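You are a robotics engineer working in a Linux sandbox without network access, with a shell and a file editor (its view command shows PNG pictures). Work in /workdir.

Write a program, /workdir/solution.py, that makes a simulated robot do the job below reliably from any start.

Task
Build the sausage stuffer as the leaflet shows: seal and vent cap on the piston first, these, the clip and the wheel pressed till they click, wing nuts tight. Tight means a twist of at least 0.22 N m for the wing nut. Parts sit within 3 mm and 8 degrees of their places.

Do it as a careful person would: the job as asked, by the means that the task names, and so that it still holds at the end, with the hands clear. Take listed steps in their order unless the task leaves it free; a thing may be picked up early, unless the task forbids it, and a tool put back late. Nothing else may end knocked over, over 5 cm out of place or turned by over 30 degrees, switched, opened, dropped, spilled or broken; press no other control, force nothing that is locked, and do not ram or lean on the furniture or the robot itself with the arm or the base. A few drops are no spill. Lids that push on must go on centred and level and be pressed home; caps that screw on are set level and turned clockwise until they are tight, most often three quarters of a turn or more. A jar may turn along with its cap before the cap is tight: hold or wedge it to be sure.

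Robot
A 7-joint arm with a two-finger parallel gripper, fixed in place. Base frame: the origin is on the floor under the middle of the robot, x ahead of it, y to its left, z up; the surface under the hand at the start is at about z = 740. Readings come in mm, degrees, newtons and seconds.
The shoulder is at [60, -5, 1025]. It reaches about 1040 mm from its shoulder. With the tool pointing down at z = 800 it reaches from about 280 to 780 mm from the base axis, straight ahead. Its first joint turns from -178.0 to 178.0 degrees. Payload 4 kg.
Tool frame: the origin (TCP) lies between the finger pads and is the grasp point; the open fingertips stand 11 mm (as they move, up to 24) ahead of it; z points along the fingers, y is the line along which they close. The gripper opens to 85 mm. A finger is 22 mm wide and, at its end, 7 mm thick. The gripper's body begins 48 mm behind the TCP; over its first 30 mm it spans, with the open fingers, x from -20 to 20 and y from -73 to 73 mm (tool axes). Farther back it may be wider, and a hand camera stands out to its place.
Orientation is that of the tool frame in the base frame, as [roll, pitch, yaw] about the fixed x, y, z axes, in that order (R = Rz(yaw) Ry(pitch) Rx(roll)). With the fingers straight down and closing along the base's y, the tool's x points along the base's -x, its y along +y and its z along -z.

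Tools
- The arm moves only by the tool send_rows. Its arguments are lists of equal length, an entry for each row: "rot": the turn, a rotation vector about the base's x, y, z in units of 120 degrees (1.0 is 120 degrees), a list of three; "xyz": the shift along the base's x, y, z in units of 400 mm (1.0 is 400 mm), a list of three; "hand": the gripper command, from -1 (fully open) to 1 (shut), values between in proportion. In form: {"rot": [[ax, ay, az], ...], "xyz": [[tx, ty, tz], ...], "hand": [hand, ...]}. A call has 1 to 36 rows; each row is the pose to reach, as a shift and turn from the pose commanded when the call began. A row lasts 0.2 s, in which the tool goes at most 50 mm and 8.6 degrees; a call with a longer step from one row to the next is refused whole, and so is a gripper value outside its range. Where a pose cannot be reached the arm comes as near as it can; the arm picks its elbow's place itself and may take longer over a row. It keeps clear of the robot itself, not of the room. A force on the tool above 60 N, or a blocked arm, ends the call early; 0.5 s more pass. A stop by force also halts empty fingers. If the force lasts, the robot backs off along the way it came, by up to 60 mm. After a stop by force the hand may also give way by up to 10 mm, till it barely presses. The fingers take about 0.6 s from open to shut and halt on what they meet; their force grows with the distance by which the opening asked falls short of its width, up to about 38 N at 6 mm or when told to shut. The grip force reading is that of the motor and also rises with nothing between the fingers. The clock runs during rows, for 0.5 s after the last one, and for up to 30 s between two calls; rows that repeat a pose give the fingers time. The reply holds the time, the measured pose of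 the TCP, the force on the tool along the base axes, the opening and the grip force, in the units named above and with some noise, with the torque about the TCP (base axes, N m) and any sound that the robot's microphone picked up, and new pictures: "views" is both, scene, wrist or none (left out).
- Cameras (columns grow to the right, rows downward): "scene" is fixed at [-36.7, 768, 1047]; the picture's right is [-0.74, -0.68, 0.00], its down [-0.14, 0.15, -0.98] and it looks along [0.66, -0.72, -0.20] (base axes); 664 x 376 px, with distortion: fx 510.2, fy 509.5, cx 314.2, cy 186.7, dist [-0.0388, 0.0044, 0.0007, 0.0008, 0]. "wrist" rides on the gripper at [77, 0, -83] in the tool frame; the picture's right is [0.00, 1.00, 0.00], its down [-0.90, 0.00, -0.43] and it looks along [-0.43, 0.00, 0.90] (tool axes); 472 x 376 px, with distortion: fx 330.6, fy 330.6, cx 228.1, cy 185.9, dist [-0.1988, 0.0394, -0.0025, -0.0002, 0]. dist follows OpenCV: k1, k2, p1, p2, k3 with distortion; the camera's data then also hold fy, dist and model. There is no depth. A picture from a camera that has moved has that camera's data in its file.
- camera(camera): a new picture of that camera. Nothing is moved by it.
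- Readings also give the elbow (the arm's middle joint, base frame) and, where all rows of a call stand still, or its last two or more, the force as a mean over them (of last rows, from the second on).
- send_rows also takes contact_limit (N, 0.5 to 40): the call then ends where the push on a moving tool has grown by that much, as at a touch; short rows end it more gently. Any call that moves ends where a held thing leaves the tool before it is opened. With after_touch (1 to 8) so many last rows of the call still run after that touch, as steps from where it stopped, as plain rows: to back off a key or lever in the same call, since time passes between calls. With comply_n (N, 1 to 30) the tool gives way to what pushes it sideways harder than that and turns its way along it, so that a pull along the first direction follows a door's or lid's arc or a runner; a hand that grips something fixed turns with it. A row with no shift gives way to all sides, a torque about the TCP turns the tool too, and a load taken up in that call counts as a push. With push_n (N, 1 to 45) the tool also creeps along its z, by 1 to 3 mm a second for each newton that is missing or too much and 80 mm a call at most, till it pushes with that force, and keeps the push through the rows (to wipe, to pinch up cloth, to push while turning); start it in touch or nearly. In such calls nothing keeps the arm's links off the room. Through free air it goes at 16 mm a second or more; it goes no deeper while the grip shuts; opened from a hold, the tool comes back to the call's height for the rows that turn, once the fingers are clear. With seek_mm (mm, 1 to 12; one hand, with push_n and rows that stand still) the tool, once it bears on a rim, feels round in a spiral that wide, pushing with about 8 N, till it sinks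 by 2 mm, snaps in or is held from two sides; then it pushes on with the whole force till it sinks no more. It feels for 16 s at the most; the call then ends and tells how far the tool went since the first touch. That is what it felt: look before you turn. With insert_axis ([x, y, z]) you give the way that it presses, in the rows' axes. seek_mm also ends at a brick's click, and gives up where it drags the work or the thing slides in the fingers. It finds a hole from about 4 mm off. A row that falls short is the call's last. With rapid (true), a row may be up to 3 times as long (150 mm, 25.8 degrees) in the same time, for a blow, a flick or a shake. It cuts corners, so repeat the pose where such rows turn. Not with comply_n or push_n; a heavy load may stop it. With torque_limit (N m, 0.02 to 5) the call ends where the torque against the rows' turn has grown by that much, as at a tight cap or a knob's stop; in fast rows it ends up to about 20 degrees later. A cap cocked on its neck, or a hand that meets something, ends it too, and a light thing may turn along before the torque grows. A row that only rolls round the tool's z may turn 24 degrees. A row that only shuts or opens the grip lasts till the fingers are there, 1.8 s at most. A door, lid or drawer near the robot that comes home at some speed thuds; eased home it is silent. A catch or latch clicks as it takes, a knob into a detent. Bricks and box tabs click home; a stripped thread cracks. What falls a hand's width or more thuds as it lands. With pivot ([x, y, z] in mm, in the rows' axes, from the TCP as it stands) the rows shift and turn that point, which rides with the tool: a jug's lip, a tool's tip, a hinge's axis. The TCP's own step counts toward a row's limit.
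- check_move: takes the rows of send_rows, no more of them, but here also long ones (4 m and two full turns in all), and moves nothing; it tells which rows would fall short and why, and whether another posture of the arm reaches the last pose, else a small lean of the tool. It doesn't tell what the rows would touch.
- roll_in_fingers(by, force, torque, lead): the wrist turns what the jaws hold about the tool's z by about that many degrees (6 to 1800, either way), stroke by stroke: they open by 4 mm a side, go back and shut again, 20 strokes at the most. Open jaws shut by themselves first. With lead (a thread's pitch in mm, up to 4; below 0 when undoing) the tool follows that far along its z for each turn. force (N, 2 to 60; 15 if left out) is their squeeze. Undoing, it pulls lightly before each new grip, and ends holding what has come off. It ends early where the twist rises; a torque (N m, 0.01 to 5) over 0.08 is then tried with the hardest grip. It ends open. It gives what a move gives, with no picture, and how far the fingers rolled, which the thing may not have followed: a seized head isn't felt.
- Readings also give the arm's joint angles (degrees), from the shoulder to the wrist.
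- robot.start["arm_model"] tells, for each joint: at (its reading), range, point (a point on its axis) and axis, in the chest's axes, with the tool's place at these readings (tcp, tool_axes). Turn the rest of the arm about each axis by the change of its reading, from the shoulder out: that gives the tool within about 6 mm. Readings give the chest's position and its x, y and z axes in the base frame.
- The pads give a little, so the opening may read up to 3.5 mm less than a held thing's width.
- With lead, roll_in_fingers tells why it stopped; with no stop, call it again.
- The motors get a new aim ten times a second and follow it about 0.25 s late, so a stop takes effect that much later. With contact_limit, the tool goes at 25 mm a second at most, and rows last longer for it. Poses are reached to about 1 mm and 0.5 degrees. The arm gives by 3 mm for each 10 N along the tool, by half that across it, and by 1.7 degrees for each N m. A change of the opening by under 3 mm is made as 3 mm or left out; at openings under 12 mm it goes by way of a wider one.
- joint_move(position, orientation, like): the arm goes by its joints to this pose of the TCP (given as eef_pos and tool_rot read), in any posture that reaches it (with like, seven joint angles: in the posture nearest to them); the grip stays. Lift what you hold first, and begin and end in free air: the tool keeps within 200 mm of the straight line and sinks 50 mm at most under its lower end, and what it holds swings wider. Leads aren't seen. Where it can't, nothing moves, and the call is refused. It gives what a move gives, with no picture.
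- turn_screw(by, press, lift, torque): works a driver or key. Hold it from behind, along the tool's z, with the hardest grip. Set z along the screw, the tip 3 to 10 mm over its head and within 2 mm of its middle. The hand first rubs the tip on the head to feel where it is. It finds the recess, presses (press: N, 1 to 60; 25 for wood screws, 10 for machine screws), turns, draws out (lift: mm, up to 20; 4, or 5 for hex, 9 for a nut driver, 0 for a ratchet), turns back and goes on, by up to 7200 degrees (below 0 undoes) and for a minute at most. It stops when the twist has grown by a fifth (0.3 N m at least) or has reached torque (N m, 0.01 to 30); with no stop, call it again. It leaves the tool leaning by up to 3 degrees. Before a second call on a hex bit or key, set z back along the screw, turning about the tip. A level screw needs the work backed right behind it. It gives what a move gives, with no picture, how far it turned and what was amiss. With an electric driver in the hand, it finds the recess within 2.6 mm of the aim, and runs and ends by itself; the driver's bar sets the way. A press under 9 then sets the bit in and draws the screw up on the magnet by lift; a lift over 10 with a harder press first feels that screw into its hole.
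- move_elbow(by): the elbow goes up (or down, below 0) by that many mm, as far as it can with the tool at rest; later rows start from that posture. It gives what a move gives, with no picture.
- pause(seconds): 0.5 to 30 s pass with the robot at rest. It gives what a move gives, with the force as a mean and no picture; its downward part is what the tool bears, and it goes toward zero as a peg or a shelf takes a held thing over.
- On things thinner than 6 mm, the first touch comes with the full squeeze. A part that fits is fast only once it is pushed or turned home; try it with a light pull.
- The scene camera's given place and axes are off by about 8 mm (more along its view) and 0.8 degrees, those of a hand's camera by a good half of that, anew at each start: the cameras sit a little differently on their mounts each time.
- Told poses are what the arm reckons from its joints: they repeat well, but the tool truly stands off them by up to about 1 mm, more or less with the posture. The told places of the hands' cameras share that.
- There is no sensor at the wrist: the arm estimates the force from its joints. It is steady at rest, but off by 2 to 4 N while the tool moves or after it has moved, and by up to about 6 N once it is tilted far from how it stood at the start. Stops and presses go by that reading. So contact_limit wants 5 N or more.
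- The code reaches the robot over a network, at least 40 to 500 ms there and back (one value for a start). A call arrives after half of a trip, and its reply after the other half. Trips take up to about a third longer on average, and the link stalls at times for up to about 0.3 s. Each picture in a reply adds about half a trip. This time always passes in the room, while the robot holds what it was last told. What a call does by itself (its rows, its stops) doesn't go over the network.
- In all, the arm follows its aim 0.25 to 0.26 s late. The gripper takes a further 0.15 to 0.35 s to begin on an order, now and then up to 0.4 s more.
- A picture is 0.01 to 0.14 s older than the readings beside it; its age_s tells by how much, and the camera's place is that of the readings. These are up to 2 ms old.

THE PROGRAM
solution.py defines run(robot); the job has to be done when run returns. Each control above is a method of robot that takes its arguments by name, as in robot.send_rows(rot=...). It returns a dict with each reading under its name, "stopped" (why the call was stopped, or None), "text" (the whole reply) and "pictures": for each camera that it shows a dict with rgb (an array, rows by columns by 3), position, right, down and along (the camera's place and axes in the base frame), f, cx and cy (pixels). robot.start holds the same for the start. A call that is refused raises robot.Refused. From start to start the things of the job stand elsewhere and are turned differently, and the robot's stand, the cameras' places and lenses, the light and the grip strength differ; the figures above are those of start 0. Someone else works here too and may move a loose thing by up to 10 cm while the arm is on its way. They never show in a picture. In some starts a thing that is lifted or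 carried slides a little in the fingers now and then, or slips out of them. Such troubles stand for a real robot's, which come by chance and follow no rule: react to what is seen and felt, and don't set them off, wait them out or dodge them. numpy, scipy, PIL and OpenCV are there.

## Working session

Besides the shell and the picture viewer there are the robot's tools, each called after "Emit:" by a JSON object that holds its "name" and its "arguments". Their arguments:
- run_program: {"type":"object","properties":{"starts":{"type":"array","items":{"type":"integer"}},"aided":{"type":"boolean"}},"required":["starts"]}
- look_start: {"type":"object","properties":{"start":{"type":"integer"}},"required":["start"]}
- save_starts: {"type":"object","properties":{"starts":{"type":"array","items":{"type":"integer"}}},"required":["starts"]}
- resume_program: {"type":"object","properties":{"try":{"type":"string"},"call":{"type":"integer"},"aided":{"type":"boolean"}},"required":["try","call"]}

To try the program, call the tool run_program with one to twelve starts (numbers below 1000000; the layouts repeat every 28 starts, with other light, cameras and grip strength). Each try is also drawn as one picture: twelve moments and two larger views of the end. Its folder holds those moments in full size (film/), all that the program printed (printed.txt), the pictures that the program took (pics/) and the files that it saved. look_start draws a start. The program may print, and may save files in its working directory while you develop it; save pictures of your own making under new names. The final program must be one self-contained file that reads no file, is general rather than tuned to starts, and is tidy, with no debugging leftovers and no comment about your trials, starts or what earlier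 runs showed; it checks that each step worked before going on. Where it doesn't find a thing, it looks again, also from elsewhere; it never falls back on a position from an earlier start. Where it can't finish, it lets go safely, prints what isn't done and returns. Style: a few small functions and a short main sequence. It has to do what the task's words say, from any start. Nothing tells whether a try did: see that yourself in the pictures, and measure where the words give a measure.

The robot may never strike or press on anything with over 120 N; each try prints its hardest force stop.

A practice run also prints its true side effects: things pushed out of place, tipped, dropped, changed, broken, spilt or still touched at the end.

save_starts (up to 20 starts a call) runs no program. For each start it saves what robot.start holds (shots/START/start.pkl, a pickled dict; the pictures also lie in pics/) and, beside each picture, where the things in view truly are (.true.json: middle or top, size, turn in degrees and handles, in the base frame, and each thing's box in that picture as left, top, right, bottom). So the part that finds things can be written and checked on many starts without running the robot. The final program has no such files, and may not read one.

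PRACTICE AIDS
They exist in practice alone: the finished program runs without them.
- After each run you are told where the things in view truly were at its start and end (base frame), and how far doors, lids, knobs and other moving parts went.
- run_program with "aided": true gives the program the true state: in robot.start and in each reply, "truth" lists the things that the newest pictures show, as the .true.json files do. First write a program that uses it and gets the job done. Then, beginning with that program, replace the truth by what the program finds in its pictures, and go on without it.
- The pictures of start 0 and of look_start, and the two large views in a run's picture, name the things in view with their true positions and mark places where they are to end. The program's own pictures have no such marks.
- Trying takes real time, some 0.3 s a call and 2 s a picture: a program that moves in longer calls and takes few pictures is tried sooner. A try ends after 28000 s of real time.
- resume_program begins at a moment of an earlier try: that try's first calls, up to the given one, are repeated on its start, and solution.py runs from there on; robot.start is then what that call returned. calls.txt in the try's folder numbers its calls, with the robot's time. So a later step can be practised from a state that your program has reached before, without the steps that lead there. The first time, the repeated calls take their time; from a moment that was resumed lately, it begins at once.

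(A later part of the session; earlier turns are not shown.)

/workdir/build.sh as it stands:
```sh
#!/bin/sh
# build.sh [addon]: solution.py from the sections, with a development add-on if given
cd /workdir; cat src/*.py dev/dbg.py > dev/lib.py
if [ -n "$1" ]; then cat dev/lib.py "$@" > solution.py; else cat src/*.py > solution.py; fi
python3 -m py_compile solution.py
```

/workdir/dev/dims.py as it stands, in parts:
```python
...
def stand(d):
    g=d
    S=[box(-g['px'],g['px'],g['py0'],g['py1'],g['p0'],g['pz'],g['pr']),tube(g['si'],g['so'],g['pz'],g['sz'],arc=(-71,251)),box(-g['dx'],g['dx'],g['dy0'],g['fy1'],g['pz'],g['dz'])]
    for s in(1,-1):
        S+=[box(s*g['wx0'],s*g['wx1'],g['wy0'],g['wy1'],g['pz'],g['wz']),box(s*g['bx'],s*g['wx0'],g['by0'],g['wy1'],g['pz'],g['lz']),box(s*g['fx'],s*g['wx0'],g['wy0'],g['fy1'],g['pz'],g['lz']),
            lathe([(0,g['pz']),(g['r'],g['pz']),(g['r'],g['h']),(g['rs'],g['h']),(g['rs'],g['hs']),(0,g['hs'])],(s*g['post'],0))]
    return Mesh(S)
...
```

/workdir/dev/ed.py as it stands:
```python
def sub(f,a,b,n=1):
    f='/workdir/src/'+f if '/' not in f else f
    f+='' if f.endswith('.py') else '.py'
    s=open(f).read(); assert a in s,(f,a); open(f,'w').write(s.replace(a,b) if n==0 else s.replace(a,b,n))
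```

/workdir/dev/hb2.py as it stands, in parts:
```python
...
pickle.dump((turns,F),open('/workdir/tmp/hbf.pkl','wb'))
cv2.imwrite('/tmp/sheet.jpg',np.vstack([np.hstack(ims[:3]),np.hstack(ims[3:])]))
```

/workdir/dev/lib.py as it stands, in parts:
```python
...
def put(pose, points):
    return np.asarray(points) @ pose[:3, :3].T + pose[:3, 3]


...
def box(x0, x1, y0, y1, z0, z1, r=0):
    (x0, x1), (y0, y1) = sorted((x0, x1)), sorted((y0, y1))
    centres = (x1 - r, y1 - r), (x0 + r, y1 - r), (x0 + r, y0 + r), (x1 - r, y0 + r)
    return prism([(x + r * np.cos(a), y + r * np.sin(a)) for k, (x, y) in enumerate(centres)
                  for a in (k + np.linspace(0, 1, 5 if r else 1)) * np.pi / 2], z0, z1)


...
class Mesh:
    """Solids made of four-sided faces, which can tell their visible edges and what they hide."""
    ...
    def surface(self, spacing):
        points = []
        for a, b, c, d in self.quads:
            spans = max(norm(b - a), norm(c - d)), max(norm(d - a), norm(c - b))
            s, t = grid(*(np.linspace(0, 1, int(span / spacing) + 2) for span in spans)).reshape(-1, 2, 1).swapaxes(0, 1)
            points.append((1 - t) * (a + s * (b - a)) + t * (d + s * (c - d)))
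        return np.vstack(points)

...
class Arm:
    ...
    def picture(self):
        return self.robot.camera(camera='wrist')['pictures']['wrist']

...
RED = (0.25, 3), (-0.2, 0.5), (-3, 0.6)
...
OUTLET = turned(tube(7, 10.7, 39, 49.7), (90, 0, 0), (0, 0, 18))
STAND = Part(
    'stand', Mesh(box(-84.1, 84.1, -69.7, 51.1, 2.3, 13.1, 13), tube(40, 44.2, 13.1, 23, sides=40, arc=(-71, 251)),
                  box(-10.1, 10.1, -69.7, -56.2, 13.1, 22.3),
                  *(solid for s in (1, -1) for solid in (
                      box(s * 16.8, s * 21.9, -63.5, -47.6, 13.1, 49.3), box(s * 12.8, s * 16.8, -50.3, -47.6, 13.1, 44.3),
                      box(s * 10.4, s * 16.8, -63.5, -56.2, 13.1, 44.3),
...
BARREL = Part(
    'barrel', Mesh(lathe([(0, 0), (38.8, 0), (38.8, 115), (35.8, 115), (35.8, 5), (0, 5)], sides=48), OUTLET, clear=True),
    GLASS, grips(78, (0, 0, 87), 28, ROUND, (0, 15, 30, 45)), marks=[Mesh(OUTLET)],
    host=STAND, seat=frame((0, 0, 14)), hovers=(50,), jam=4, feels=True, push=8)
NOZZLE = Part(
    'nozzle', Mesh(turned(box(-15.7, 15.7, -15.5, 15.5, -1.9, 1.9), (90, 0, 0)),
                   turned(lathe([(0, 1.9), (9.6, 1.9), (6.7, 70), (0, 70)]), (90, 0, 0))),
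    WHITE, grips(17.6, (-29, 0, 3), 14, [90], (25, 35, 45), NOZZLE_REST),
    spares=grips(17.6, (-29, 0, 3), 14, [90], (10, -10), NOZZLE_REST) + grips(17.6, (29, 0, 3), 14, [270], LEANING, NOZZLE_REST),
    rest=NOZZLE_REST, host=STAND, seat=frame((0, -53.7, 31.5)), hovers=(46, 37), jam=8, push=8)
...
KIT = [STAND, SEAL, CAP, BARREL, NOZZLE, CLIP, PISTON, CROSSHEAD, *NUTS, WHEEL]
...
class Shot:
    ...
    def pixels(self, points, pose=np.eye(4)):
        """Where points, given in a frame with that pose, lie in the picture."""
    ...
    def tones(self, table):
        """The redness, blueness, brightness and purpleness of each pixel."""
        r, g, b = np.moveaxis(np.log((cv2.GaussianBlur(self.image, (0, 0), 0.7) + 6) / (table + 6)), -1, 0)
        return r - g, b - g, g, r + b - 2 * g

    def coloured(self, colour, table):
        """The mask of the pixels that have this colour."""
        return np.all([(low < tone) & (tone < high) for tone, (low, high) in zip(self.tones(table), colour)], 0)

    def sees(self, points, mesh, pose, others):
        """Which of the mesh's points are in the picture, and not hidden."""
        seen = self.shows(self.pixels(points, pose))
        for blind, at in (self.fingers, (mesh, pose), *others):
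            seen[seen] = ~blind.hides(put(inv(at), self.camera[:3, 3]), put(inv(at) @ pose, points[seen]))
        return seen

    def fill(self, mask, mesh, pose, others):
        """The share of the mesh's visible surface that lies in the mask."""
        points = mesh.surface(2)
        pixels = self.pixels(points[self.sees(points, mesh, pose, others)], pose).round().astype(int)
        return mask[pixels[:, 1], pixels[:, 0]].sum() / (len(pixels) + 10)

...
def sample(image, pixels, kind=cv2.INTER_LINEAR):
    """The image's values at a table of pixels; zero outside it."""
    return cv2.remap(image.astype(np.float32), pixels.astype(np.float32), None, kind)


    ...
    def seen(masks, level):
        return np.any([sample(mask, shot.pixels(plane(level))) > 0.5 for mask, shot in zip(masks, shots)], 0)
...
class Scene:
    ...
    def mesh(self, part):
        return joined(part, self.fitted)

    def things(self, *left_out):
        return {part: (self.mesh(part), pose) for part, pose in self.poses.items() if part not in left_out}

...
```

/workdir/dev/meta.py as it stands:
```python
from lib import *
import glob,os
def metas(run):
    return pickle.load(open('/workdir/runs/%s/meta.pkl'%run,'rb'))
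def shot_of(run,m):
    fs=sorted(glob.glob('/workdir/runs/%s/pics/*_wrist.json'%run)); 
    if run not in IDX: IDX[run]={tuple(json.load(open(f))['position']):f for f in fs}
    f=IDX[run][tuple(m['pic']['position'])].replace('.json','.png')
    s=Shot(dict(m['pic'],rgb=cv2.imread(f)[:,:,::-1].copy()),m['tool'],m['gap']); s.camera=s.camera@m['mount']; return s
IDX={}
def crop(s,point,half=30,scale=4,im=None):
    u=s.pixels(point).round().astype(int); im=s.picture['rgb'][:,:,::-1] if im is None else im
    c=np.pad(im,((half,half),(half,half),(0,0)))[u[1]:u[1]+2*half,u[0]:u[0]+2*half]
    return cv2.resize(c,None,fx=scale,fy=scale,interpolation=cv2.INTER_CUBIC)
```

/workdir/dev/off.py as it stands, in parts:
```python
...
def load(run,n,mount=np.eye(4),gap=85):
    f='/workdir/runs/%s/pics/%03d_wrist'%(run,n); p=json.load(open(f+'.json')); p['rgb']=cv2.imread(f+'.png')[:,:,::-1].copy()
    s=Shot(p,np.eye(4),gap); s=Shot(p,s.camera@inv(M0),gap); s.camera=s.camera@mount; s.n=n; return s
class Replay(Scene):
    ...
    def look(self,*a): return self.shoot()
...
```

```bash
cd /workdir; grep -v ' \. ' runs/088_start179/log.txt | cut -c1-210 | head -150
```

```text
 453    922 ===== fit the barrel cpu 1
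 453    922 mount barrel 0
 453    922  confirm barrel [0.0 0.0 14.0 | 0.0 0.0 0.0]
 454    922   align barrel d (-0.4 0.0 1.6 0.5 -0.1 -1.8) m 0.46 [609.6 196.6 755.6 | -0.1 0.5 -109.1] est-true (-3.6 -0.0 -1.9) yaw -109/-145 tilt 4
 459    936   align barrel d (-0.6 -0.1 8.5 1.7 -0.3 1.7) m 0.66 [609.4 196.5 762.5 | -0.2 1.7 -105.5] est-true (-4.1 -1.7 5.0) yaw -106/-145 tilt 4
 459    936   -> 0
 459    936  fit barrel
 459    936   fetch barrel
 459    936    right barrel
 459    936     find barrel
 464    946      locate barrel 0.35 0.29 0.28 0.45+0.60 [610.0 196.7 762.5 | -0.2 1.7 -106.1] est-true (-3.6 -1.5 5.0) yaw -106/-145 tilt 4
 464    946     shelve barrel
 464    946      pick barrel grip(78)
 464    946       take barrel grip(78)
 468    957        align barrel d (3.7 1.1 0.0 -0.0 -0.0 0.4) m 0.54 [613.7 197.8 762.5 | -0.2 1.7 -105.7] est-true (0.2 -0.4 5.0) yaw -106/-145 tilt 4
 471    964       TOOK gap 78.0 of 78 [613.6 195.1 863.7 | -179.8 -1.6 73.9] (-0.2 0.0 0.6 0.0 0.1 0.0)
 471    964      set_down [582.0 -100.0 740.0 | 0.0 0.0 60.0]
 491    979       CARRY barrel checks 18 from [613.6 195.1 863.7 | -179.8 -1.6 73.9] to [581.8 -100.3 855.2 | -180.0 0.1 -120.0] q (18 46 -1 71 -1 62 55) (-10 32 0 63 -0 85 -101) elbow 1383.9 HIGH
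 491    979       TROUBLE it slipped out of the fingers gap 70.5
 491    979 recover
 492    981 mount barrel 1
 492    981  right stand
 492    981   find stand
 496    989    locate stand 0.86+0.40 0.86+0.67 0.58+0.25 0.58+0.24 0.55+0.27 0.55+0.26 0.60+0.67 [610.3 197.4 740.0 | 0.0 0.0 -107.4] est-true (0.4 0.2 1.6) yaw -107/-107 tilt 0
 496    989  fit barrel
 496    989   fetch barrel
 496    989    right barrel
 496    989     find barrel
 499    995      locate barrel 0.27 0.27+0.20/0.29 0.25 0.25+0.11/0.31 0.24 0.35 0.35+0.20/0.44 0.30 0.30+0.27/0.23 0.27 0.27+0.18/0.22 0.32 0.32+0.15/0.21 0.24 0.19 NOT FOUND
 503   1002      locate barrel 0.52+0.36/0.40 0.52+0.31/0.35 0.38 0.38+0.32/0.34 0.33 0.33+0.31/0.36 0.61+0.58/0.52 0.61+0.41/0.69 0.48+0.51/0.67 0.40 0.40+0.26/0.53 0.55+0.30/0.32 0.55+0.30/0.33 0.55+0.34/0.40
 514   1028      locate barrel 0.52+0.20/0.19 0.52+0.18/0.19 0.38 0.38+0.18/0.17 0.33 0.33+0.19/0.17 0.61+0.42/0.57 0.61+0.33/0.57 0.48+0.45/0.58 0.40 0.40+0.20/0.58 0.55+0.16/0.20 0.55+0.18/0.17 0.55+0.16/0.18
 514   1028      upend 
 514   1028     shelve barrel
 514   1028      pick barrel grip(78)
 514   1028       take barrel grip(78)
 518   1055        align barrel d (0.3 0.0 0.0 -0.0 0.0 -0.1) m 0.57 [638.4 -76.2 779.3 | -89.1 -59.6 -117.1] est-true (5.0 8.5 5.5) yaw -117/64 tilt 90
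 521   1062       TOOK gap 79.7 of 78 [728.0 -115.5 784.5 | -169.7 -0.8 -25.8] (-0.3 0.0 0.3 -0.0 -0.2 -0.0)
 521   1062      set_down [602.1 -154.1 778.8 | -75.0 -90.0 0.0]
 525   1072       CARRY barrel checks 1 from [728.0 -115.5 784.5 | -169.7 -0.8 -25.8] to [570.7 -61.4 794.3 | 160.0 -0.2 105.1] q (-15 63 -1 51 -10 63 -7) (-31 42 -27 111 34 15 87) elbow 1340.9 h (147 118 65 33
 525   1072       lower 17
 527   1076       release
 529   1079     find barrel
 533   1088      locate barrel 0.60+0.19/0.25 0.60+0.16/0.18 0.60+0.17/0.20 0.60+0.18/0.25 0.60+0.18/0.21 0.60+0.19/0.20 0.44+0.21/0.19 0.40+0.14/0.18 0.66+0.25/0.49 0.66+0.24/0.56 0.58+0.45/0.49 0.58+0.51/0.54
 548   1128      locate barrel 0.60+0.14/0.20 0.60+0.12/0.18 0.60+0.15/0.59 0.60+0.13/0.19 0.60+0.14/0.21 0.60+0.15/0.17 0.44+0.17/0.17 0.40+0.13/0.19 0.66+0.41/0.55 0.66+0.32/0.58 0.58+0.53/0.55 0.58+0.57/0.58
 548   1128      upend 
 548   1128     shelve barrel
 548   1128      pick barrel grip(78)
 548   1128       take barrel grip(78)
 552   1166        align barrel d (-0.1 -0.0 0.0 0.0 0.0 -0.2) m 0.62 [625.6 -151.3 778.8 | -73.9 -90.0 0.0] est-true (-8.6 -3.6 2.8) yaw -74/-164 tilt 90
 557   1175       TOOK gap 78.0 of 78 [593.5 -59.1 782.3 | 180.0 0.1 -74.1] (-0.0 0.0 0.5 -0.0 0.1 -0.0)
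 557   1175      set_down [615.5 -147.1 778.8 | -60.0 -90.0 0.0]
 561   1180       CARRY barrel checks 1 from [593.5 -59.1 782.3 | 180.0 0.1 -74.1] to [562.0 -65.4 796.3 | 180.0 0.1 -60.0] q (-6 47 2 86 -2 46 -66) (-9 43 -2 93 2 44 -54) elbow 1330.9 h (20 20 20 -0)
 561   1180       lower 17
 563   1184       release
 565   1187     find barrel
 570   1195      locate barrel 0.59+0.17/0.21 0.59+0.13/0.17 0.59+0.19/0.17 0.59+0.22/0.14 0.59+0.20/0.19 0.50+0.22/0.16 0.41+0.19/0.16 0.66+0.41/0.54 0.66+0.33/0.59 0.63+0.49/0.54 0.63+0.58/0.60 0.52+0.25/0.54
 585   1238      locate barrel 0.59+0.16/0.18 0.59+0.15/0.16 0.59+0.17/0.17 0.59+0.17/0.17 0.59+0.17/0.17 0.50+0.18/0.19 0.41+0.16/0.17 0.66+0.41/0.50 0.66+0.42/0.56 0.63+0.45/0.50 0.63+0.54/0.56 0.52+0.24/0.20
 585   1238      upend 
 585   1238     shelve barrel
 585   1238      pick barrel grip(78)
 585   1238       take barrel grip(78)
 590   1276        align barrel d (-0.7 0.2 0.0 0.0 -0.0 -0.1) m 0.66 [614.0 -148.2 778.8 | -57.5 -90.0 0.0] est-true (-7.5 -5.7 3.8) yaw -57/-147 tilt 90
 601   1292       TOOK gap 78.3 of 78 [555.5 -67.2 785.7 | -179.9 45.1 122.7] (0.0 0.0 0.6 0.0 0.1 0.0)
 601   1292      set_down [576.7 -101.4 740.0 | 0.0 0.0 105.0]
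 623   1313       CARRY barrel checks 18 from [555.5 -67.2 785.7 | -179.9 45.1 122.7] to [580.2 -93.3 853.8 | 180.0 -44.9 -75.0] q (22 48 6 117 88 39 22) (16 44 3 100 58 53 -133) elbow 1328.0 HIGH
 623   1313       lower 17
 625   1316       release
 627   1320     find barrel
 632   1330      locate barrel 0.61+0.48/0.37 0.61+0.49/0.38 0.61+0.49/0.15 0.61+0.42/0.17 0.61+0.37/0.45 0.61+0.27/0.25 0.61+0.23/0.47 0.61+0.20/0.20 0.61+0.41/0.38 0.61+0.46/0.42 0.57+0.47/0.45 0.57+0.52/0.68
 646   1367      locate barrel 0.61+0.55/0.56 0.61+0.55/0.56 0.61+0.56/0.57 0.61+0.41/0.58 0.61+0.40/0.61 0.61+0.29/0.63 0.61+0.27/0.56 0.61+0.32/0.58 0.61+0.42/0.56 0.61+0.57/0.57 0.57+0.43/0.56 0.57+0.56/0.56
 646   1367      upend 
 646   1367       align barrel d (-2.6 0.2 0.0 0.0 0.0 0.0) m 0.49 [585.3 -109.2 740.0 | 0.0 0.0 3.3] est-true (4.6 -1.6 0.5) yaw 3/-38 tilt 0
 646   1367       align barrel d (-3.4 -0.6 0.0 0.0 0.0 0.0) m 0.57 [584.4 -110.0 740.0 | 0.0 0.0 3.3] est-true (3.8 -2.4 0.5) yaw 3/-38 tilt 0
 646   1367       align barrel d (-3.0 -0.2 0.0 0.0 0.0 0.0) m 0.55 [584.9 -109.6 740.0 | 0.0 0.0 3.3] est-true (4.2 -2.0 0.5) yaw 3/-38 tilt 0
 646   1367       align barrel d (-3.2 -0.5 0.0 0.0 0.0 0.0) m 0.68 [584.7 -109.8 740.0 | 0.0 0.0 3.3] est-true (4.0 -2.3 0.5) yaw 3/-38 tilt 0
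 657   1419      align barrel d (-0.1 -0.4 0.0 0.0 0.0 0.0) m 0.60 [587.8 -109.8 740.0 | 0.0 0.0 -38.7] est-true (3.4 -1.1 0.5) yaw -39/-38 tilt 0
 657   1419      align barrel d (-5.5 -0.5 0.0 0.0 0.0 0.0) m 0.58 [582.4 -109.9 740.0 | 0.0 0.0 -38.7] est-true (-2.0 -1.2 0.5) yaw -39/-38 tilt 0
 657   1419      align barrel d (-2.3 -0.1 0.0 0.0 0.0 0.0) m 0.57 [585.5 -109.5 740.0 | 0.0 0.0 -38.7] est-true (1.1 -0.7 0.5) yaw -39/-38 tilt 0
 657   1419      align barrel d (-0.1 -0.0 0.0 0.0 0.0 1.0) m 0.60 [587.7 -109.4 740.0 | 0.0 0.0 -37.8] est-true (3.4 -0.7 0.5) yaw -38/-38 tilt 0
 657   1419    pick barrel grip(78)
 657   1419     take barrel grip(78)
 663   1432      align barrel d (-3.4 -0.0 0.0 0.0 0.0 0.1) m 0.79 [584.4 -109.5 740.0 | 0.0 0.0 -37.6] est-true (0.0 -0.8 0.5) yaw -38/-38 tilt 0
 671   1445     TOOK gap 78.0 of 78 [583.9 -109.1 840.3 | 179.9 0.0 97.2] (-0.4 0.0 -0.3 -0.0 0.0 0.0)
 671   1445   insert barrel [0.0 0.0 14.0 | 0.0 0.0 0.0]
 675   1458    CARRY barrel checks 1 from [583.9 -109.1 840.3 | 179.9 0.0 97.2] to [610.7 197.6 904.3 | 180.0 0.0 27.6] q (-12 42 -0 84 0 53 109) (26 44 12 68 -9 69 14) elbow 1326.0 h (20 20 56 106 156 206 206 
 677   1459    align barrel d (0.8 0.1 -0.1 0.0 -0.2 -0.1) m 0.69 [611.8 197.9 803.7 | 0.3 0.2 -107.5] est-true (0.3 -0.6 1.2) yaw -107/-113 tilt 0
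 677   1459    SIGHT barrel px 1.1 old est-true (-0.2 -0.6 1.3) yaw -107/-113 tilt 0 fit est-true (-0.1 -0.9 1.3) yaw -107/-113 tilt 0
 677   1459    align stand d (-0.4 -1.0 0.0 0.0 0.0 0.1) m 0.52 [610.0 196.4 740.0 | 0.0 0.0 -107.3] est-true (0.1 -0.8 1.6) yaw -107/-107 tilt 0
 677   1459    SWIVEL -5.0
 682   1466    lower 55
 683   1472    bear 8 (-1.7 -0.7 -2.7)
 684   1474   IN barrel (0.1 0.0 1.6 -0.1 0.1 5.2)
 684   1474   bear 8 (-1.7 -0.7 -2.7)
 684   1474   bear 1 (-1.7 -0.7 -2.7)
 686   1476   release
 688   1480  confirm barrel [0.0 0.0 14.0 | 0.0 0.0 0.0]
 689   1480   align barrel d (0.5 0.8 -2.5 -0.2 0.1 0.5) m 0.79 [610.4 197.3 751.5 | -0.0 -0.2 -106.8] est-true (0.3 -0.0 -2.0) yaw -107/-108 tilt 0
 689   1480   slotted
 694   1489    -> 0
 694   1489   -> 0
 694   1489  TROUBLE it is not on its seat gap 85.3
 694   1489 recover
 695   1491 mount barrel 2
 695   1491  right stand
 695   1491   find stand
 698   1494    locate stand 0.48+0.38 0.30 0.28 0.60+0.65 [610.0 197.1 740.0 | 0.0 0.0 -107.4] est-true (0.1 -0.1 1.6) yaw -107/-107 tilt 0
 698   1494  confirm barrel [0.0 0.0 14.0 | 0.0 0.0 0.0]
 699   1494   align barrel d (0.1 0.0 3.1 -0.1 -0.2 -0.5) m 0.79 [610.1 197.1 757.1 | 0.2 -0.0 -107.9] est-true (-0.2 -0.1 3.6) yaw -108/-108 tilt 0
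 699   1494   slotted
 702   1500    -> 0
 702   1500   -> 0
 702   1500  fit barrel
 702   1500   fetch barrel
 702   1500    right barrel
 702   1500     find barrel
 706   1508      locate barrel 0.15 0.13 0.12 0.45+0.72 [611.2 197.5 757.1 | 0.2 -0.0 -107.4] est-true (0.8 0.2 3.6) yaw -107/-108 tilt 0
 706   1508     shelve barrel
 706   1508      pick barrel grip(78)
 706   1508       take barrel grip(78)
 710   1515        align barrel d (-0.5 -0.7 0.0 0.0 -0.0 -0.1) m 0.66 [610.6 196.8 757.1 | 0.2 -0.0 -107.4] est-true (0.3 -0.5 3.6) yaw -107/-108 tilt 0
 713   1522       TOOK gap 78.0 of 78 [610.4 196.9 858.7 | -179.9 -0.2 -77.2] (-0.2 0.0 0.9 -0.0 -0.1 0.0)
 713   1522      set_down [582.0 -100.0 740.0 | 0.0 0.0 -150.0]
 717   1529       CARRY barrel checks 1 from [610.4 196.9 858.7 | -179.9 -0.2 -77.2] to [582.0 -100.0 855.6 | 180.0 -0.1 -120.0] q (20 46 1 71 -1 62 -96) (-4 41 12 85 -10 56 -101) elbow 1342.9 h (206 206 206 20
 717   1529       lower 17
 719   1533       release
 721   1536     find barrel
 726   1546      locate barrel 0.64+0.46 0.64+0.50 0.64+0.46 0.64+0.42 0.64+0.28 0.64+0.23 0.64+0.26 0.64+0.21 0.64+0.32 0.64+0.42 0.64+0.51 0.64+0.50 0.59+0.59 0.59+0.39 0.59+0.50 0.59+0.56 0.59+0.59 0.45+0.36
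 738   1572      align barrel d (0.2 -0.2 0.0 0.0 0.0 0.0) m 0.60 [582.3 -100.1 740.0 | 0.0 0.0 -152.0] est-true (-0.3 -1.3 0.5) yaw -152/-150 tilt 0
 738   1572      align barrel d (0.1 -0.2 0.0 0.0 0.0 0.0) m 0.48 [582.1 -100.1 740.0 | 0.0 0.0 -152.0] est-true (-0.4 -1.3 0.5) yaw -152/-150 tilt 0
 738   1572      align barrel d (1.0 0.1 0.0 0.0 0.0 0.0) m 0.58 [583.1 -99.8 740.0 | 0.0 0.0 -152.0] est-true (0.5 -1.0 0.5) yaw -152/-150 tilt 0
 738   1572      align barrel d (0.0 -0.0 0.0 0.0 0.0 0.5) m 0.56 [582.1 -99.9 740.0 | 0.0 0.0 -151.5] est-true (-0.5 -1.1 0.5) yaw -152/-150 tilt 0
 738   1572    pick barrel grip(78)
 738   1572     take barrel grip(78)
 744   1586      align barrel d (0.9 1.0 0.0 0.0 0.0 0.2) m 0.78 [583.0 -99.0 740.0 | 0.0 0.0 -151.3] est-true (0.4 -0.2 0.5) yaw -151/-150 tilt 0
 753   1599     TOOK gap 78.0 of 78 [582.7 -98.9 841.3 | 179.7 0.1 43.8] (0.3 0.0 0.7 -0.0 0.1 -0.0)
 753   1599   insert barrel [0.0 0.0 14.0 | 0.0 0.0 0.0]
 757   1612    CARRY barrel checks 1 from [582.7 -98.9 841.3 | 179.7 0.1 43.8] to [610.0 197.0 905.3 | 180.0 0.1 87.6] q (-11 42 -0 85 0 53 54) (14 45 -13 67 10 69 61) elbow 1324.9 h (20 28 56 106 156 206 206 2
 759   1613    align barrel d (-0.1 -0.5 -0.3 -0.1 0.3 0.1) m 0.71 [610.0 196.0 804.3 | -0.1 -0.4 -107.1] est-true (1.0 -0.1 -0.2) yaw -107/-106 tilt 0
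 759   1613    SIGHT barrel px 0.9 old est-true (0.8 0.3 0.1) yaw -107/-106 tilt 0 fit est-true (0.7 0.3 0.1) yaw -107/-106 tilt 0
 759   1613    align stand d (-0.0 -0.7 0.0 0.0 0.0 0.1) m 0.56 [610.0 196.4 740.0 | 0.0 0.0 -107.3] est-true (0.1 -0.9 1.6) yaw -107/-107 tilt 0
 759   1613    SWIVEL 1.0
 768   1625    lower 55
 769   1632    bear 8 (-2.0 -0.3 -1.8)
 771   1634   IN barrel (-0.1 0.6 -0.1 0.1 -0.3 -0.9)
 771   1634   bear 8 (-2.0 -0.3 -1.8)
 771   1634   bear 1 (-2.0 -0.3 -1.8)
 772   1636   release
 774   1639  confirm barrel [0.0 0.0 14.0 | 0.0 0.0 0.0]
 775   1639   align barrel d (0.1 -0.1 -2.9 -0.3 0.1 1.3) m 0.77 [610.0 196.3 751.1 | -0.0 -0.3 -106.0] est-true (-0.1 0.1 -2.4) yaw -106/-107 tilt 0
 775   1639   slotted
```

```bash
cd /workdir/dev; export OMP_NUM_THREADS=1 OPENBLAS_NUM_THREADS=1; cat > t_.py <<'E'
from meta import *
run='088_start179'; ims=[]; mark=BARREL.marks[0]
for m in metas(run):
    if m['n'] in (459,694,702) or m['n']>776:
        s=shot_of(run,m); stand=m['poses'][0]; pose=stand@BARREL.seat; others=[(STAND.mesh,stand)]
        pts=mark.surface(2); seen=s.sees(pts,mark,pose,others)
        eye=put(inv(pose),s.camera[:3,3])
        print(m['n'],seen.sum(),eye.round(),s.fill(s.coloured(RED,m['table']),mark,pose,others),[np.median(sample(t,s.pixels(pts[seen][None],pose))).round(2) for t in s.tones(m['table'])])
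        im=s.picture['rgb'][:,:,::-1].copy(); a=crop(s,put(pose,(0,-45,18)),40,4,im)
        im[s.coloured(RED,m['table'])]//=3
        for u in s.pixels(pts[seen],pose).round().astype(int): im[u[1],u[0]]=(0,255,0)
        ims.append(np.vstack([a,crop(s,put(pose,(0,-45,18)),40,4,im)]))
cv2.imwrite('/tmp/sheet.jpg',np.hstack(ims))
E
python3 t_.py
```

```text
459 595 [ 36. -54. 263.] 0.9834710743801653 [np.float32(0.55), np.float32(0.14), np.float32(-0.6), np.float32(0.7)]
694 595 [ 25. -68. 246.] 0.5289256198347108 [np.float32(0.27), np.float32(0.12), np.float32(-0.35), np.float32(0.39)]
702 595 [ 25. -69. 246.] 0.5735537190082645 [np.float32(0.29), np.float32(0.12), np.float32(-0.43), np.float32(0.41)]
780 595 [ 24. -69. 246.] 0.5735537190082645 [np.float32(0.28), np.float32(0.12), np.float32(-0.43), np.float32(0.41)]
784 609 [ 18. -30. 410.] 0.16478190630048464 [np.float32(0.18), np.float32(0.1), np.float32(0.02), np.float32(0.28)]
785 609 [ 19. -30. 411.] 0.16478190630048464 [np.float32(0.18), np.float32(0.1), np.float32(0.03), np.float32(0.28)]
788 595 [ 24. -68. 246.] 0.6247933884297521 [np.float32(0.3), np.float32(0.12), np.float32(-0.66), np.float32(0.41)]
792 609 [ 14. -16. 242.] 0.8319870759289176 [np.float32(0.45), np.float32(0.1), np.float32(-0.29), np.float32(0.54)]
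796 631 [-77.  23. 237.] 0.8939157566302652 [np.float32(0.36), np.float32(0.09), np.float32(-0.37), np.float32(0.45)]
```

View /tmp/sheet.jpg

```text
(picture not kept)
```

```bash
cd /workdir/dev; export OMP_NUM_THREADS=1 OPENBLAS_NUM_THREADS=1; cat > e_.py <<'E'
from ed import sub
sub('g_scene','''        pose = self.poses[STAND] @ BARREL.seat
        shot = self.look(put(pose, OUTLET.mean((0, 1))), 230, 0, 35)
        return shot.fill(shot.coloured(RED, self.table), *BARREL.marks, pose, self.things(BARREL).values()) < 0.5
''','''        pose = self.poses[STAND] @ BARREL.seat
        crest, wall = Mesh(box(-6, 6, -47, -42, 27, 28)), Mesh(BARREL.mesh.solids[0])
        shot = self.look(put(pose, crest.corners.mean(0)), 230, 0, 42)
        return shot.fill(shot.coloured(RED, self.table), crest, pose, [(wall, pose)]) < 0.6
''')
E
python3 e_.py; cd ..; ./build.sh; cd dev; cat > hs.py <<'E'
from meta import *
import off
B,N=KIT.index(BARREL),KIT.index(NOZZLE)
crest, wall = Mesh(box(-6, 6, -47, -42, 27, 28)), Mesh(BARREL.mesh.solids[0])
def measure(name,s,stand,table,others):
    pose=stand@BARREL.seat; n=s.sees(crest.surface(2),crest,pose,[(wall,pose)]).sum()
    eye=put(inv(pose),s.camera[:3,3])
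    if n>30 and eye[1]<-50: print('%-18s n %3d eye %s red %.2f'%(name,n,eye.round(),s.fill(s.coloured(RED,table),crest,pose,[(wall,pose)])))
for f in sorted(glob.glob('/workdir/runs/0[6-8]*/meta.pkl')):
    run=f.split('/')[-2]
    try: M=pickle.load(open(f,'rb'))
    except Exception as e: continue
    k=0
    for m in M:
        if (B in m['fitted'] and N not in m['fitted'] and m['part'] is None or run=='088_start179' and m['n'] in(459,694,702,780,788)):
            eye=put(inv(m['poses'][0]@BARREL.seat),m['pic']['position'])
            if eye[1]<-50 and norm(eye)<330: measure('%s/%d'%(run,m['n']),shot_of(run,m),m['poses'][0],m['table'],[])
E
python3 hs.py
```

```text
061_start110/385   n 172 eye [-100. -163.  228.] red 0.00
061_start111/495   n 172 eye [ -64. -166.  221.] red 0.00
061_start111/500   n  41 eye [ -92. -125.  169.] red 0.00
061_start114/2132  n 172 eye [ -64. -161.  230.] red 0.00
061_start114/2137  n 168 eye [ -92. -117.  177.] red 0.03
061_start115/308   n 172 eye [ -90. -168.  233.] red 0.00
061_start115/313   n 172 eye [-100. -123.  180.] red 0.00
061_start126/316   n 172 eye [ -58. -135.  233.] red 0.00
061_start126/322   n 172 eye [-46. -99. 179.] red 0.00
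061_start127/372   n 172 eye [ -75. -164.  231.] red 0.00
061_start127/377   n 172 eye [ -94. -119.  179.] red 0.03
061_start128/440   n 172 eye [ -85. -136.  225.] red 0.00
061_start128/445   n  71 eye [-112.  -94.  172.] red 0.00
061_start129/323   n 172 eye [ -25. -223.  236.] red 0.00
061_start130/340   n 172 eye [ -63. -176.  226.] red 0.00
061_start130/345   n 172 eye [ -84. -132.  173.] red 0.00
061_start22/374    n 172 eye [ -97. -143.  227.] red 0.00
061_start22/379    n 116 eye [-114.  -96.  174.] red 0.00
061_start25/513    n 172 eye [-115.  -94.  228.] red 0.00
071_start134/332   n 172 eye [ -94. -144.  235.] red 0.00
071_start134/337   n 172 eye [-113. -100.  182.] red 0.00
075_start147/440   n 172 eye [  -6. -190.  225.] red 0.00
075_start147/445   n 172 eye [ -38. -151.  172.] red 0.00
075_start148/374   n 172 eye [ -26. -170.  223.] red 0.00
075_start148/379   n 172 eye [ -63. -131.  170.] red 0.00
075_start150/328   n 172 eye [ -86. -165.  225.] red 0.00
075_start150/333   n 172 eye [ -99. -115.  171.] red 0.07
075_start151/456   n  36 eye [ 124. -159.  222.] red 0.00
075_start152/299   n 168 eye [-156.  -70.  225.] red 0.04
075_start154/326   n 172 eye [ -59. -147.  219.] red 0.00
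075_start154/332   n 156 eye [ -52. -100.  167.] red 0.00
075_start155/511   n 172 eye [ -81. -163.  219.] red 0.00
075_start155/516   n 172 eye [ -98. -117.  168.] red 0.00
075_start156/637   n 172 eye [ -87. -137.  224.] red 0.00
075_start157/311   n 159 eye [ -25. -223.  226.] red 0.00
086_start158/363   n 172 eye [ -61. -169.  226.] red 0.00
086_start158/368   n 172 eye [ -77. -128.  171.] red 0.00
086_start160/343   n  34 eye [-152. -115.  224.] red 0.00
086_start162/509   n 172 eye [ -98. -143.  224.] red 0.00
086_start162/514   n  46 eye [-115.  -98.  171.] red 0.00
086_start163/392   n 172 eye [  32. -120.  226.] red 0.00
086_start163/397   n 164 eye [  -5. -234.  187.] red 0.00
086_start163/403   n 172 eye [ 41. -55. 189.] red 0.00
086_start163/408   n 172 eye [-141. -107.  186.] red 0.09
086_start163/413   n 172 eye [-32. -99. 172.] red 0.00
086_start164/404   n 172 eye [ -45. -189.  228.] red 0.00
086_start165/587   n 172 eye [-109.  -94.  232.] red 0.01
086_start166/346   n 156 eye [-106. -162.  226.] red 0.05
086_start167/493   n 172 eye [ -62. -164.  231.] red 0.00
086_start167/498   n 172 eye [ -89. -121.  178.] red 0.00
086_start168/301   n 172 eye [ -56. -202.  231.] red 0.00
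086_start168/307   n 172 eye [ -76. -150.  179.] red 0.00
086_start169/311   n 172 eye [-109. -136.  234.] red 0.05
086_start169/316   n 172 eye [-102.  -87.  181.] red 0.09
088_start179/459   n 172 eye [ 36. -54. 263.] red 0.95
088_start179/694   n 172 eye [ 25. -68. 246.] red 0.00
088_start179/702   n 172 eye [ 25. -69. 246.] red 0.00
088_start179/780   n 172 eye [ 24. -69. 246.] red 0.00
088_start179/788   n 172 eye [ 24. -68. 246.] red 0.00
```

```bash
cd /workdir; sed -i 's/crest, pose, \[(wall, pose)\]) < 0.6/crest, pose, [(wall, pose)]) < 0.5/' src/g_scene.py; ./build.sh; cp -r src old/src_089; cp solution.py old/solution_089.py; md5sum solution.py; diff old/solution_086.py solution.py; grep -c truth solution.py
```

```text
63034ea7b45232075f25af6260c7e8e0  solution.py
747,748c747,748
< def clarity(mark, part, pose, shot, others=()):
<     """How clearly the picture shows the edges of that mark on the part."""
---
> def clarity(mark, part, pose, shot, tint, others=()):
>     """How clearly the picture shows that mark on the part: by its edges, and by the tint of the pixels within them."""
750c750,751
<     return (shot.rate(pixels[None], normals) - 0.25).sum() if len(pixels) else 0
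---
>     sharpness = (shot.rate(pixels[None], normals) - 0.25).sum() if len(pixels) else 0
>     return sharpness + sample(tint, shot.pixels(mark.surface(3)[None], pose)).mean()
756c757
<     greys = {shot: shot.tones(table)[3].clip(0, 0.2) * part.mesh.clear for shot in shots}
---
>     greys = {shot: 150 * shot.tones(table)[3].clip(0, 0.2) * part.mesh.clear for shot in shots}
759,760c760
<         return sum(clarity(mark, part, pose, shot, others) + 150 * sample(grey, shot.pixels(mark.surface(3)[None], pose)).mean()
<                    for shot, grey in greys.items())
---
>         return sum(clarity(mark, part, pose, shot, grey, others) for shot, grey in greys.items())
763a764,770
> def swivel(pose, shot, table):
>     """By what small angle the barrel is turned from that pose; its outlet is lighter than the stand behind it."""
>     light = 120 * shot.tones(table)[2]
>     return max(np.arange(-10, 10.1, 0.5),
>                key=lambda angle: clarity(*BARREL.marks, BARREL, pose @ spin(angle), shot, light) - abs(angle) / 2)
> 
> 
1184a1192,1198
>     def slotted(self):
>         """Tells whether the barrel's outlet lies in the stand's slot, where it hides the red plate."""
>         pose = self.poses[STAND] @ BARREL.seat
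>         crest, wall = Mesh(box(-6, 6, -47, -42, 27, 28)), Mesh(BARREL.mesh.solids[0])
>         shot = self.look(put(pose, crest.corners.mean(0)), 230, 0, 42)
>         return shot.fill(shot.coloured(RED, self.table), crest, pose, [(wall, pose)]) < 0.5
> 
1196,1197c1210,1211
<                 if found[2, 3] - pose[2, 3] > part.jam:      # it stands on the rim of its seat
<                     self.poses[part] = found
---
>                 if found[2, 3] - pose[2, 3] > part.jam or part is BARREL and not self.slotted():
>                     self.poses[part] = found                 # it stands on the rim of its seat
1246c1260
<         """Checks whether the part has slid in the fingers, and returns the picture."""
---
>         """Checks whether the part has slid in the fingers; returns the picture and the part's pose in it."""
1254,1256d1267
<         if self.part is BARREL:
<             turns = map(spin, (0, *np.arange(-10, 10.1, 0.5)))
<             self.held = self.held @ max(turns, key=lambda turn: max(3, clarity(*BARREL.marks, BARREL, pose @ turn, shot)))
1258c1269
<         return shot
---
>         return shot, pose
1401,1402c1412,1413
<         def goal(height, nudge=(0, 0)):
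<             return scene.poses[part.host] @ frame((*nudge, height)) @ seat @ inv(self.held)
---
>         def goal(height, nudge=(0, 0), turn=0):
>             return scene.poses[part.host] @ frame((*nudge, height)) @ seat @ inv(self.held @ spin(turn))
1408,1409c1419,1422
<                 scene.aim(part, self.sight())
<             arm.settle(goal(height, nudge), self.held[:3, 3])
---
>                 shot, seen = self.sight()
>                 scene.aim(part, shot)
>             turn = swivel(seen, shot, scene.table) if part is BARREL and attempt % 2 == 0 else 0
>             arm.settle(goal(height, nudge, turn), self.held[:3, 3])
0
```

Emit:
{"name": "run_program", "arguments": {"starts": [179], "aided": true}}

```text
start 179: the program ran to its end; ended at 1648 s after 815 calls; force stops 0; side effects: none; picture: runs/089_start179/film.png
truly, at the start (base frame, mm): stuffer stand middle [601.0, 199.0, 824.0], turned -107.0 degrees; stuffer barrel middle [636.0, 439.0, 797.0], turned 137.0 degrees; stuffing nozzle middle [436.0, 134.0, 751.0], turned -91.0 degrees; stuffer piston middle [654.0, 31.0, 822.0], turned -140.0 degrees; stuffer crosshead middle [488.0, -21.0, 751.0], turned -122.0 degrees; nozzle clip middle [525.0, 381.0, 748.0], turned 175.0 degrees; piston seal middle [458.0, 315.0, 745.0], turned -53.0 degrees; vent cap middle [381.0, -147.0, 746.0], turned 116.0 degrees; wing nut middle [383.0, 397.0, 750.0], turned 135.0 degrees; wing nut middle [378.0, 21.0, 750.0], turned 113.0 degrees; hand wheel middle [753.0, -82.0, 752.0], turned 52.0 degrees; yellow sprouting tier middle [466.0, -240.0, 761.0], turned 61.0 degrees
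truly, at the end (base frame, mm): stuffer stand middle [601.0, 199.0, 824.0], turned -107.0 degrees; stuffer barrel middle [605.0, 198.0, 811.0], turned -109.0 degrees; stuffing nozzle middle [527.0, 223.0, 771.0], turned -107.0 degrees; stuffer piston middle [610.0, 195.0, 841.0], turned -107.0 degrees; stuffer crosshead middle [610.0, 196.0, 893.0], turned -107.0 degrees; nozzle clip middle [557.0, 213.0, 788.0], turned 72.0 degrees; piston seal middle [610.0, 195.0, 773.0], turned -69.0 degrees; vent cap middle [604.0, 177.0, 787.0], turned -112.0 degrees; wing nut middle [628.0, 256.0, 906.0], turned -72.0 degrees; wing nut middle [591.0, 137.0, 906.0], turned 94.0 degrees; hand wheel middle [610.0, 195.0, 924.0], turned 47.0 degrees; leaflet middle [854.0, 197.0, 873.0], turned -89.0 degrees
Trying to fit the barrel: it slipped out of the fingers.
The sausage stuffer is built.
```

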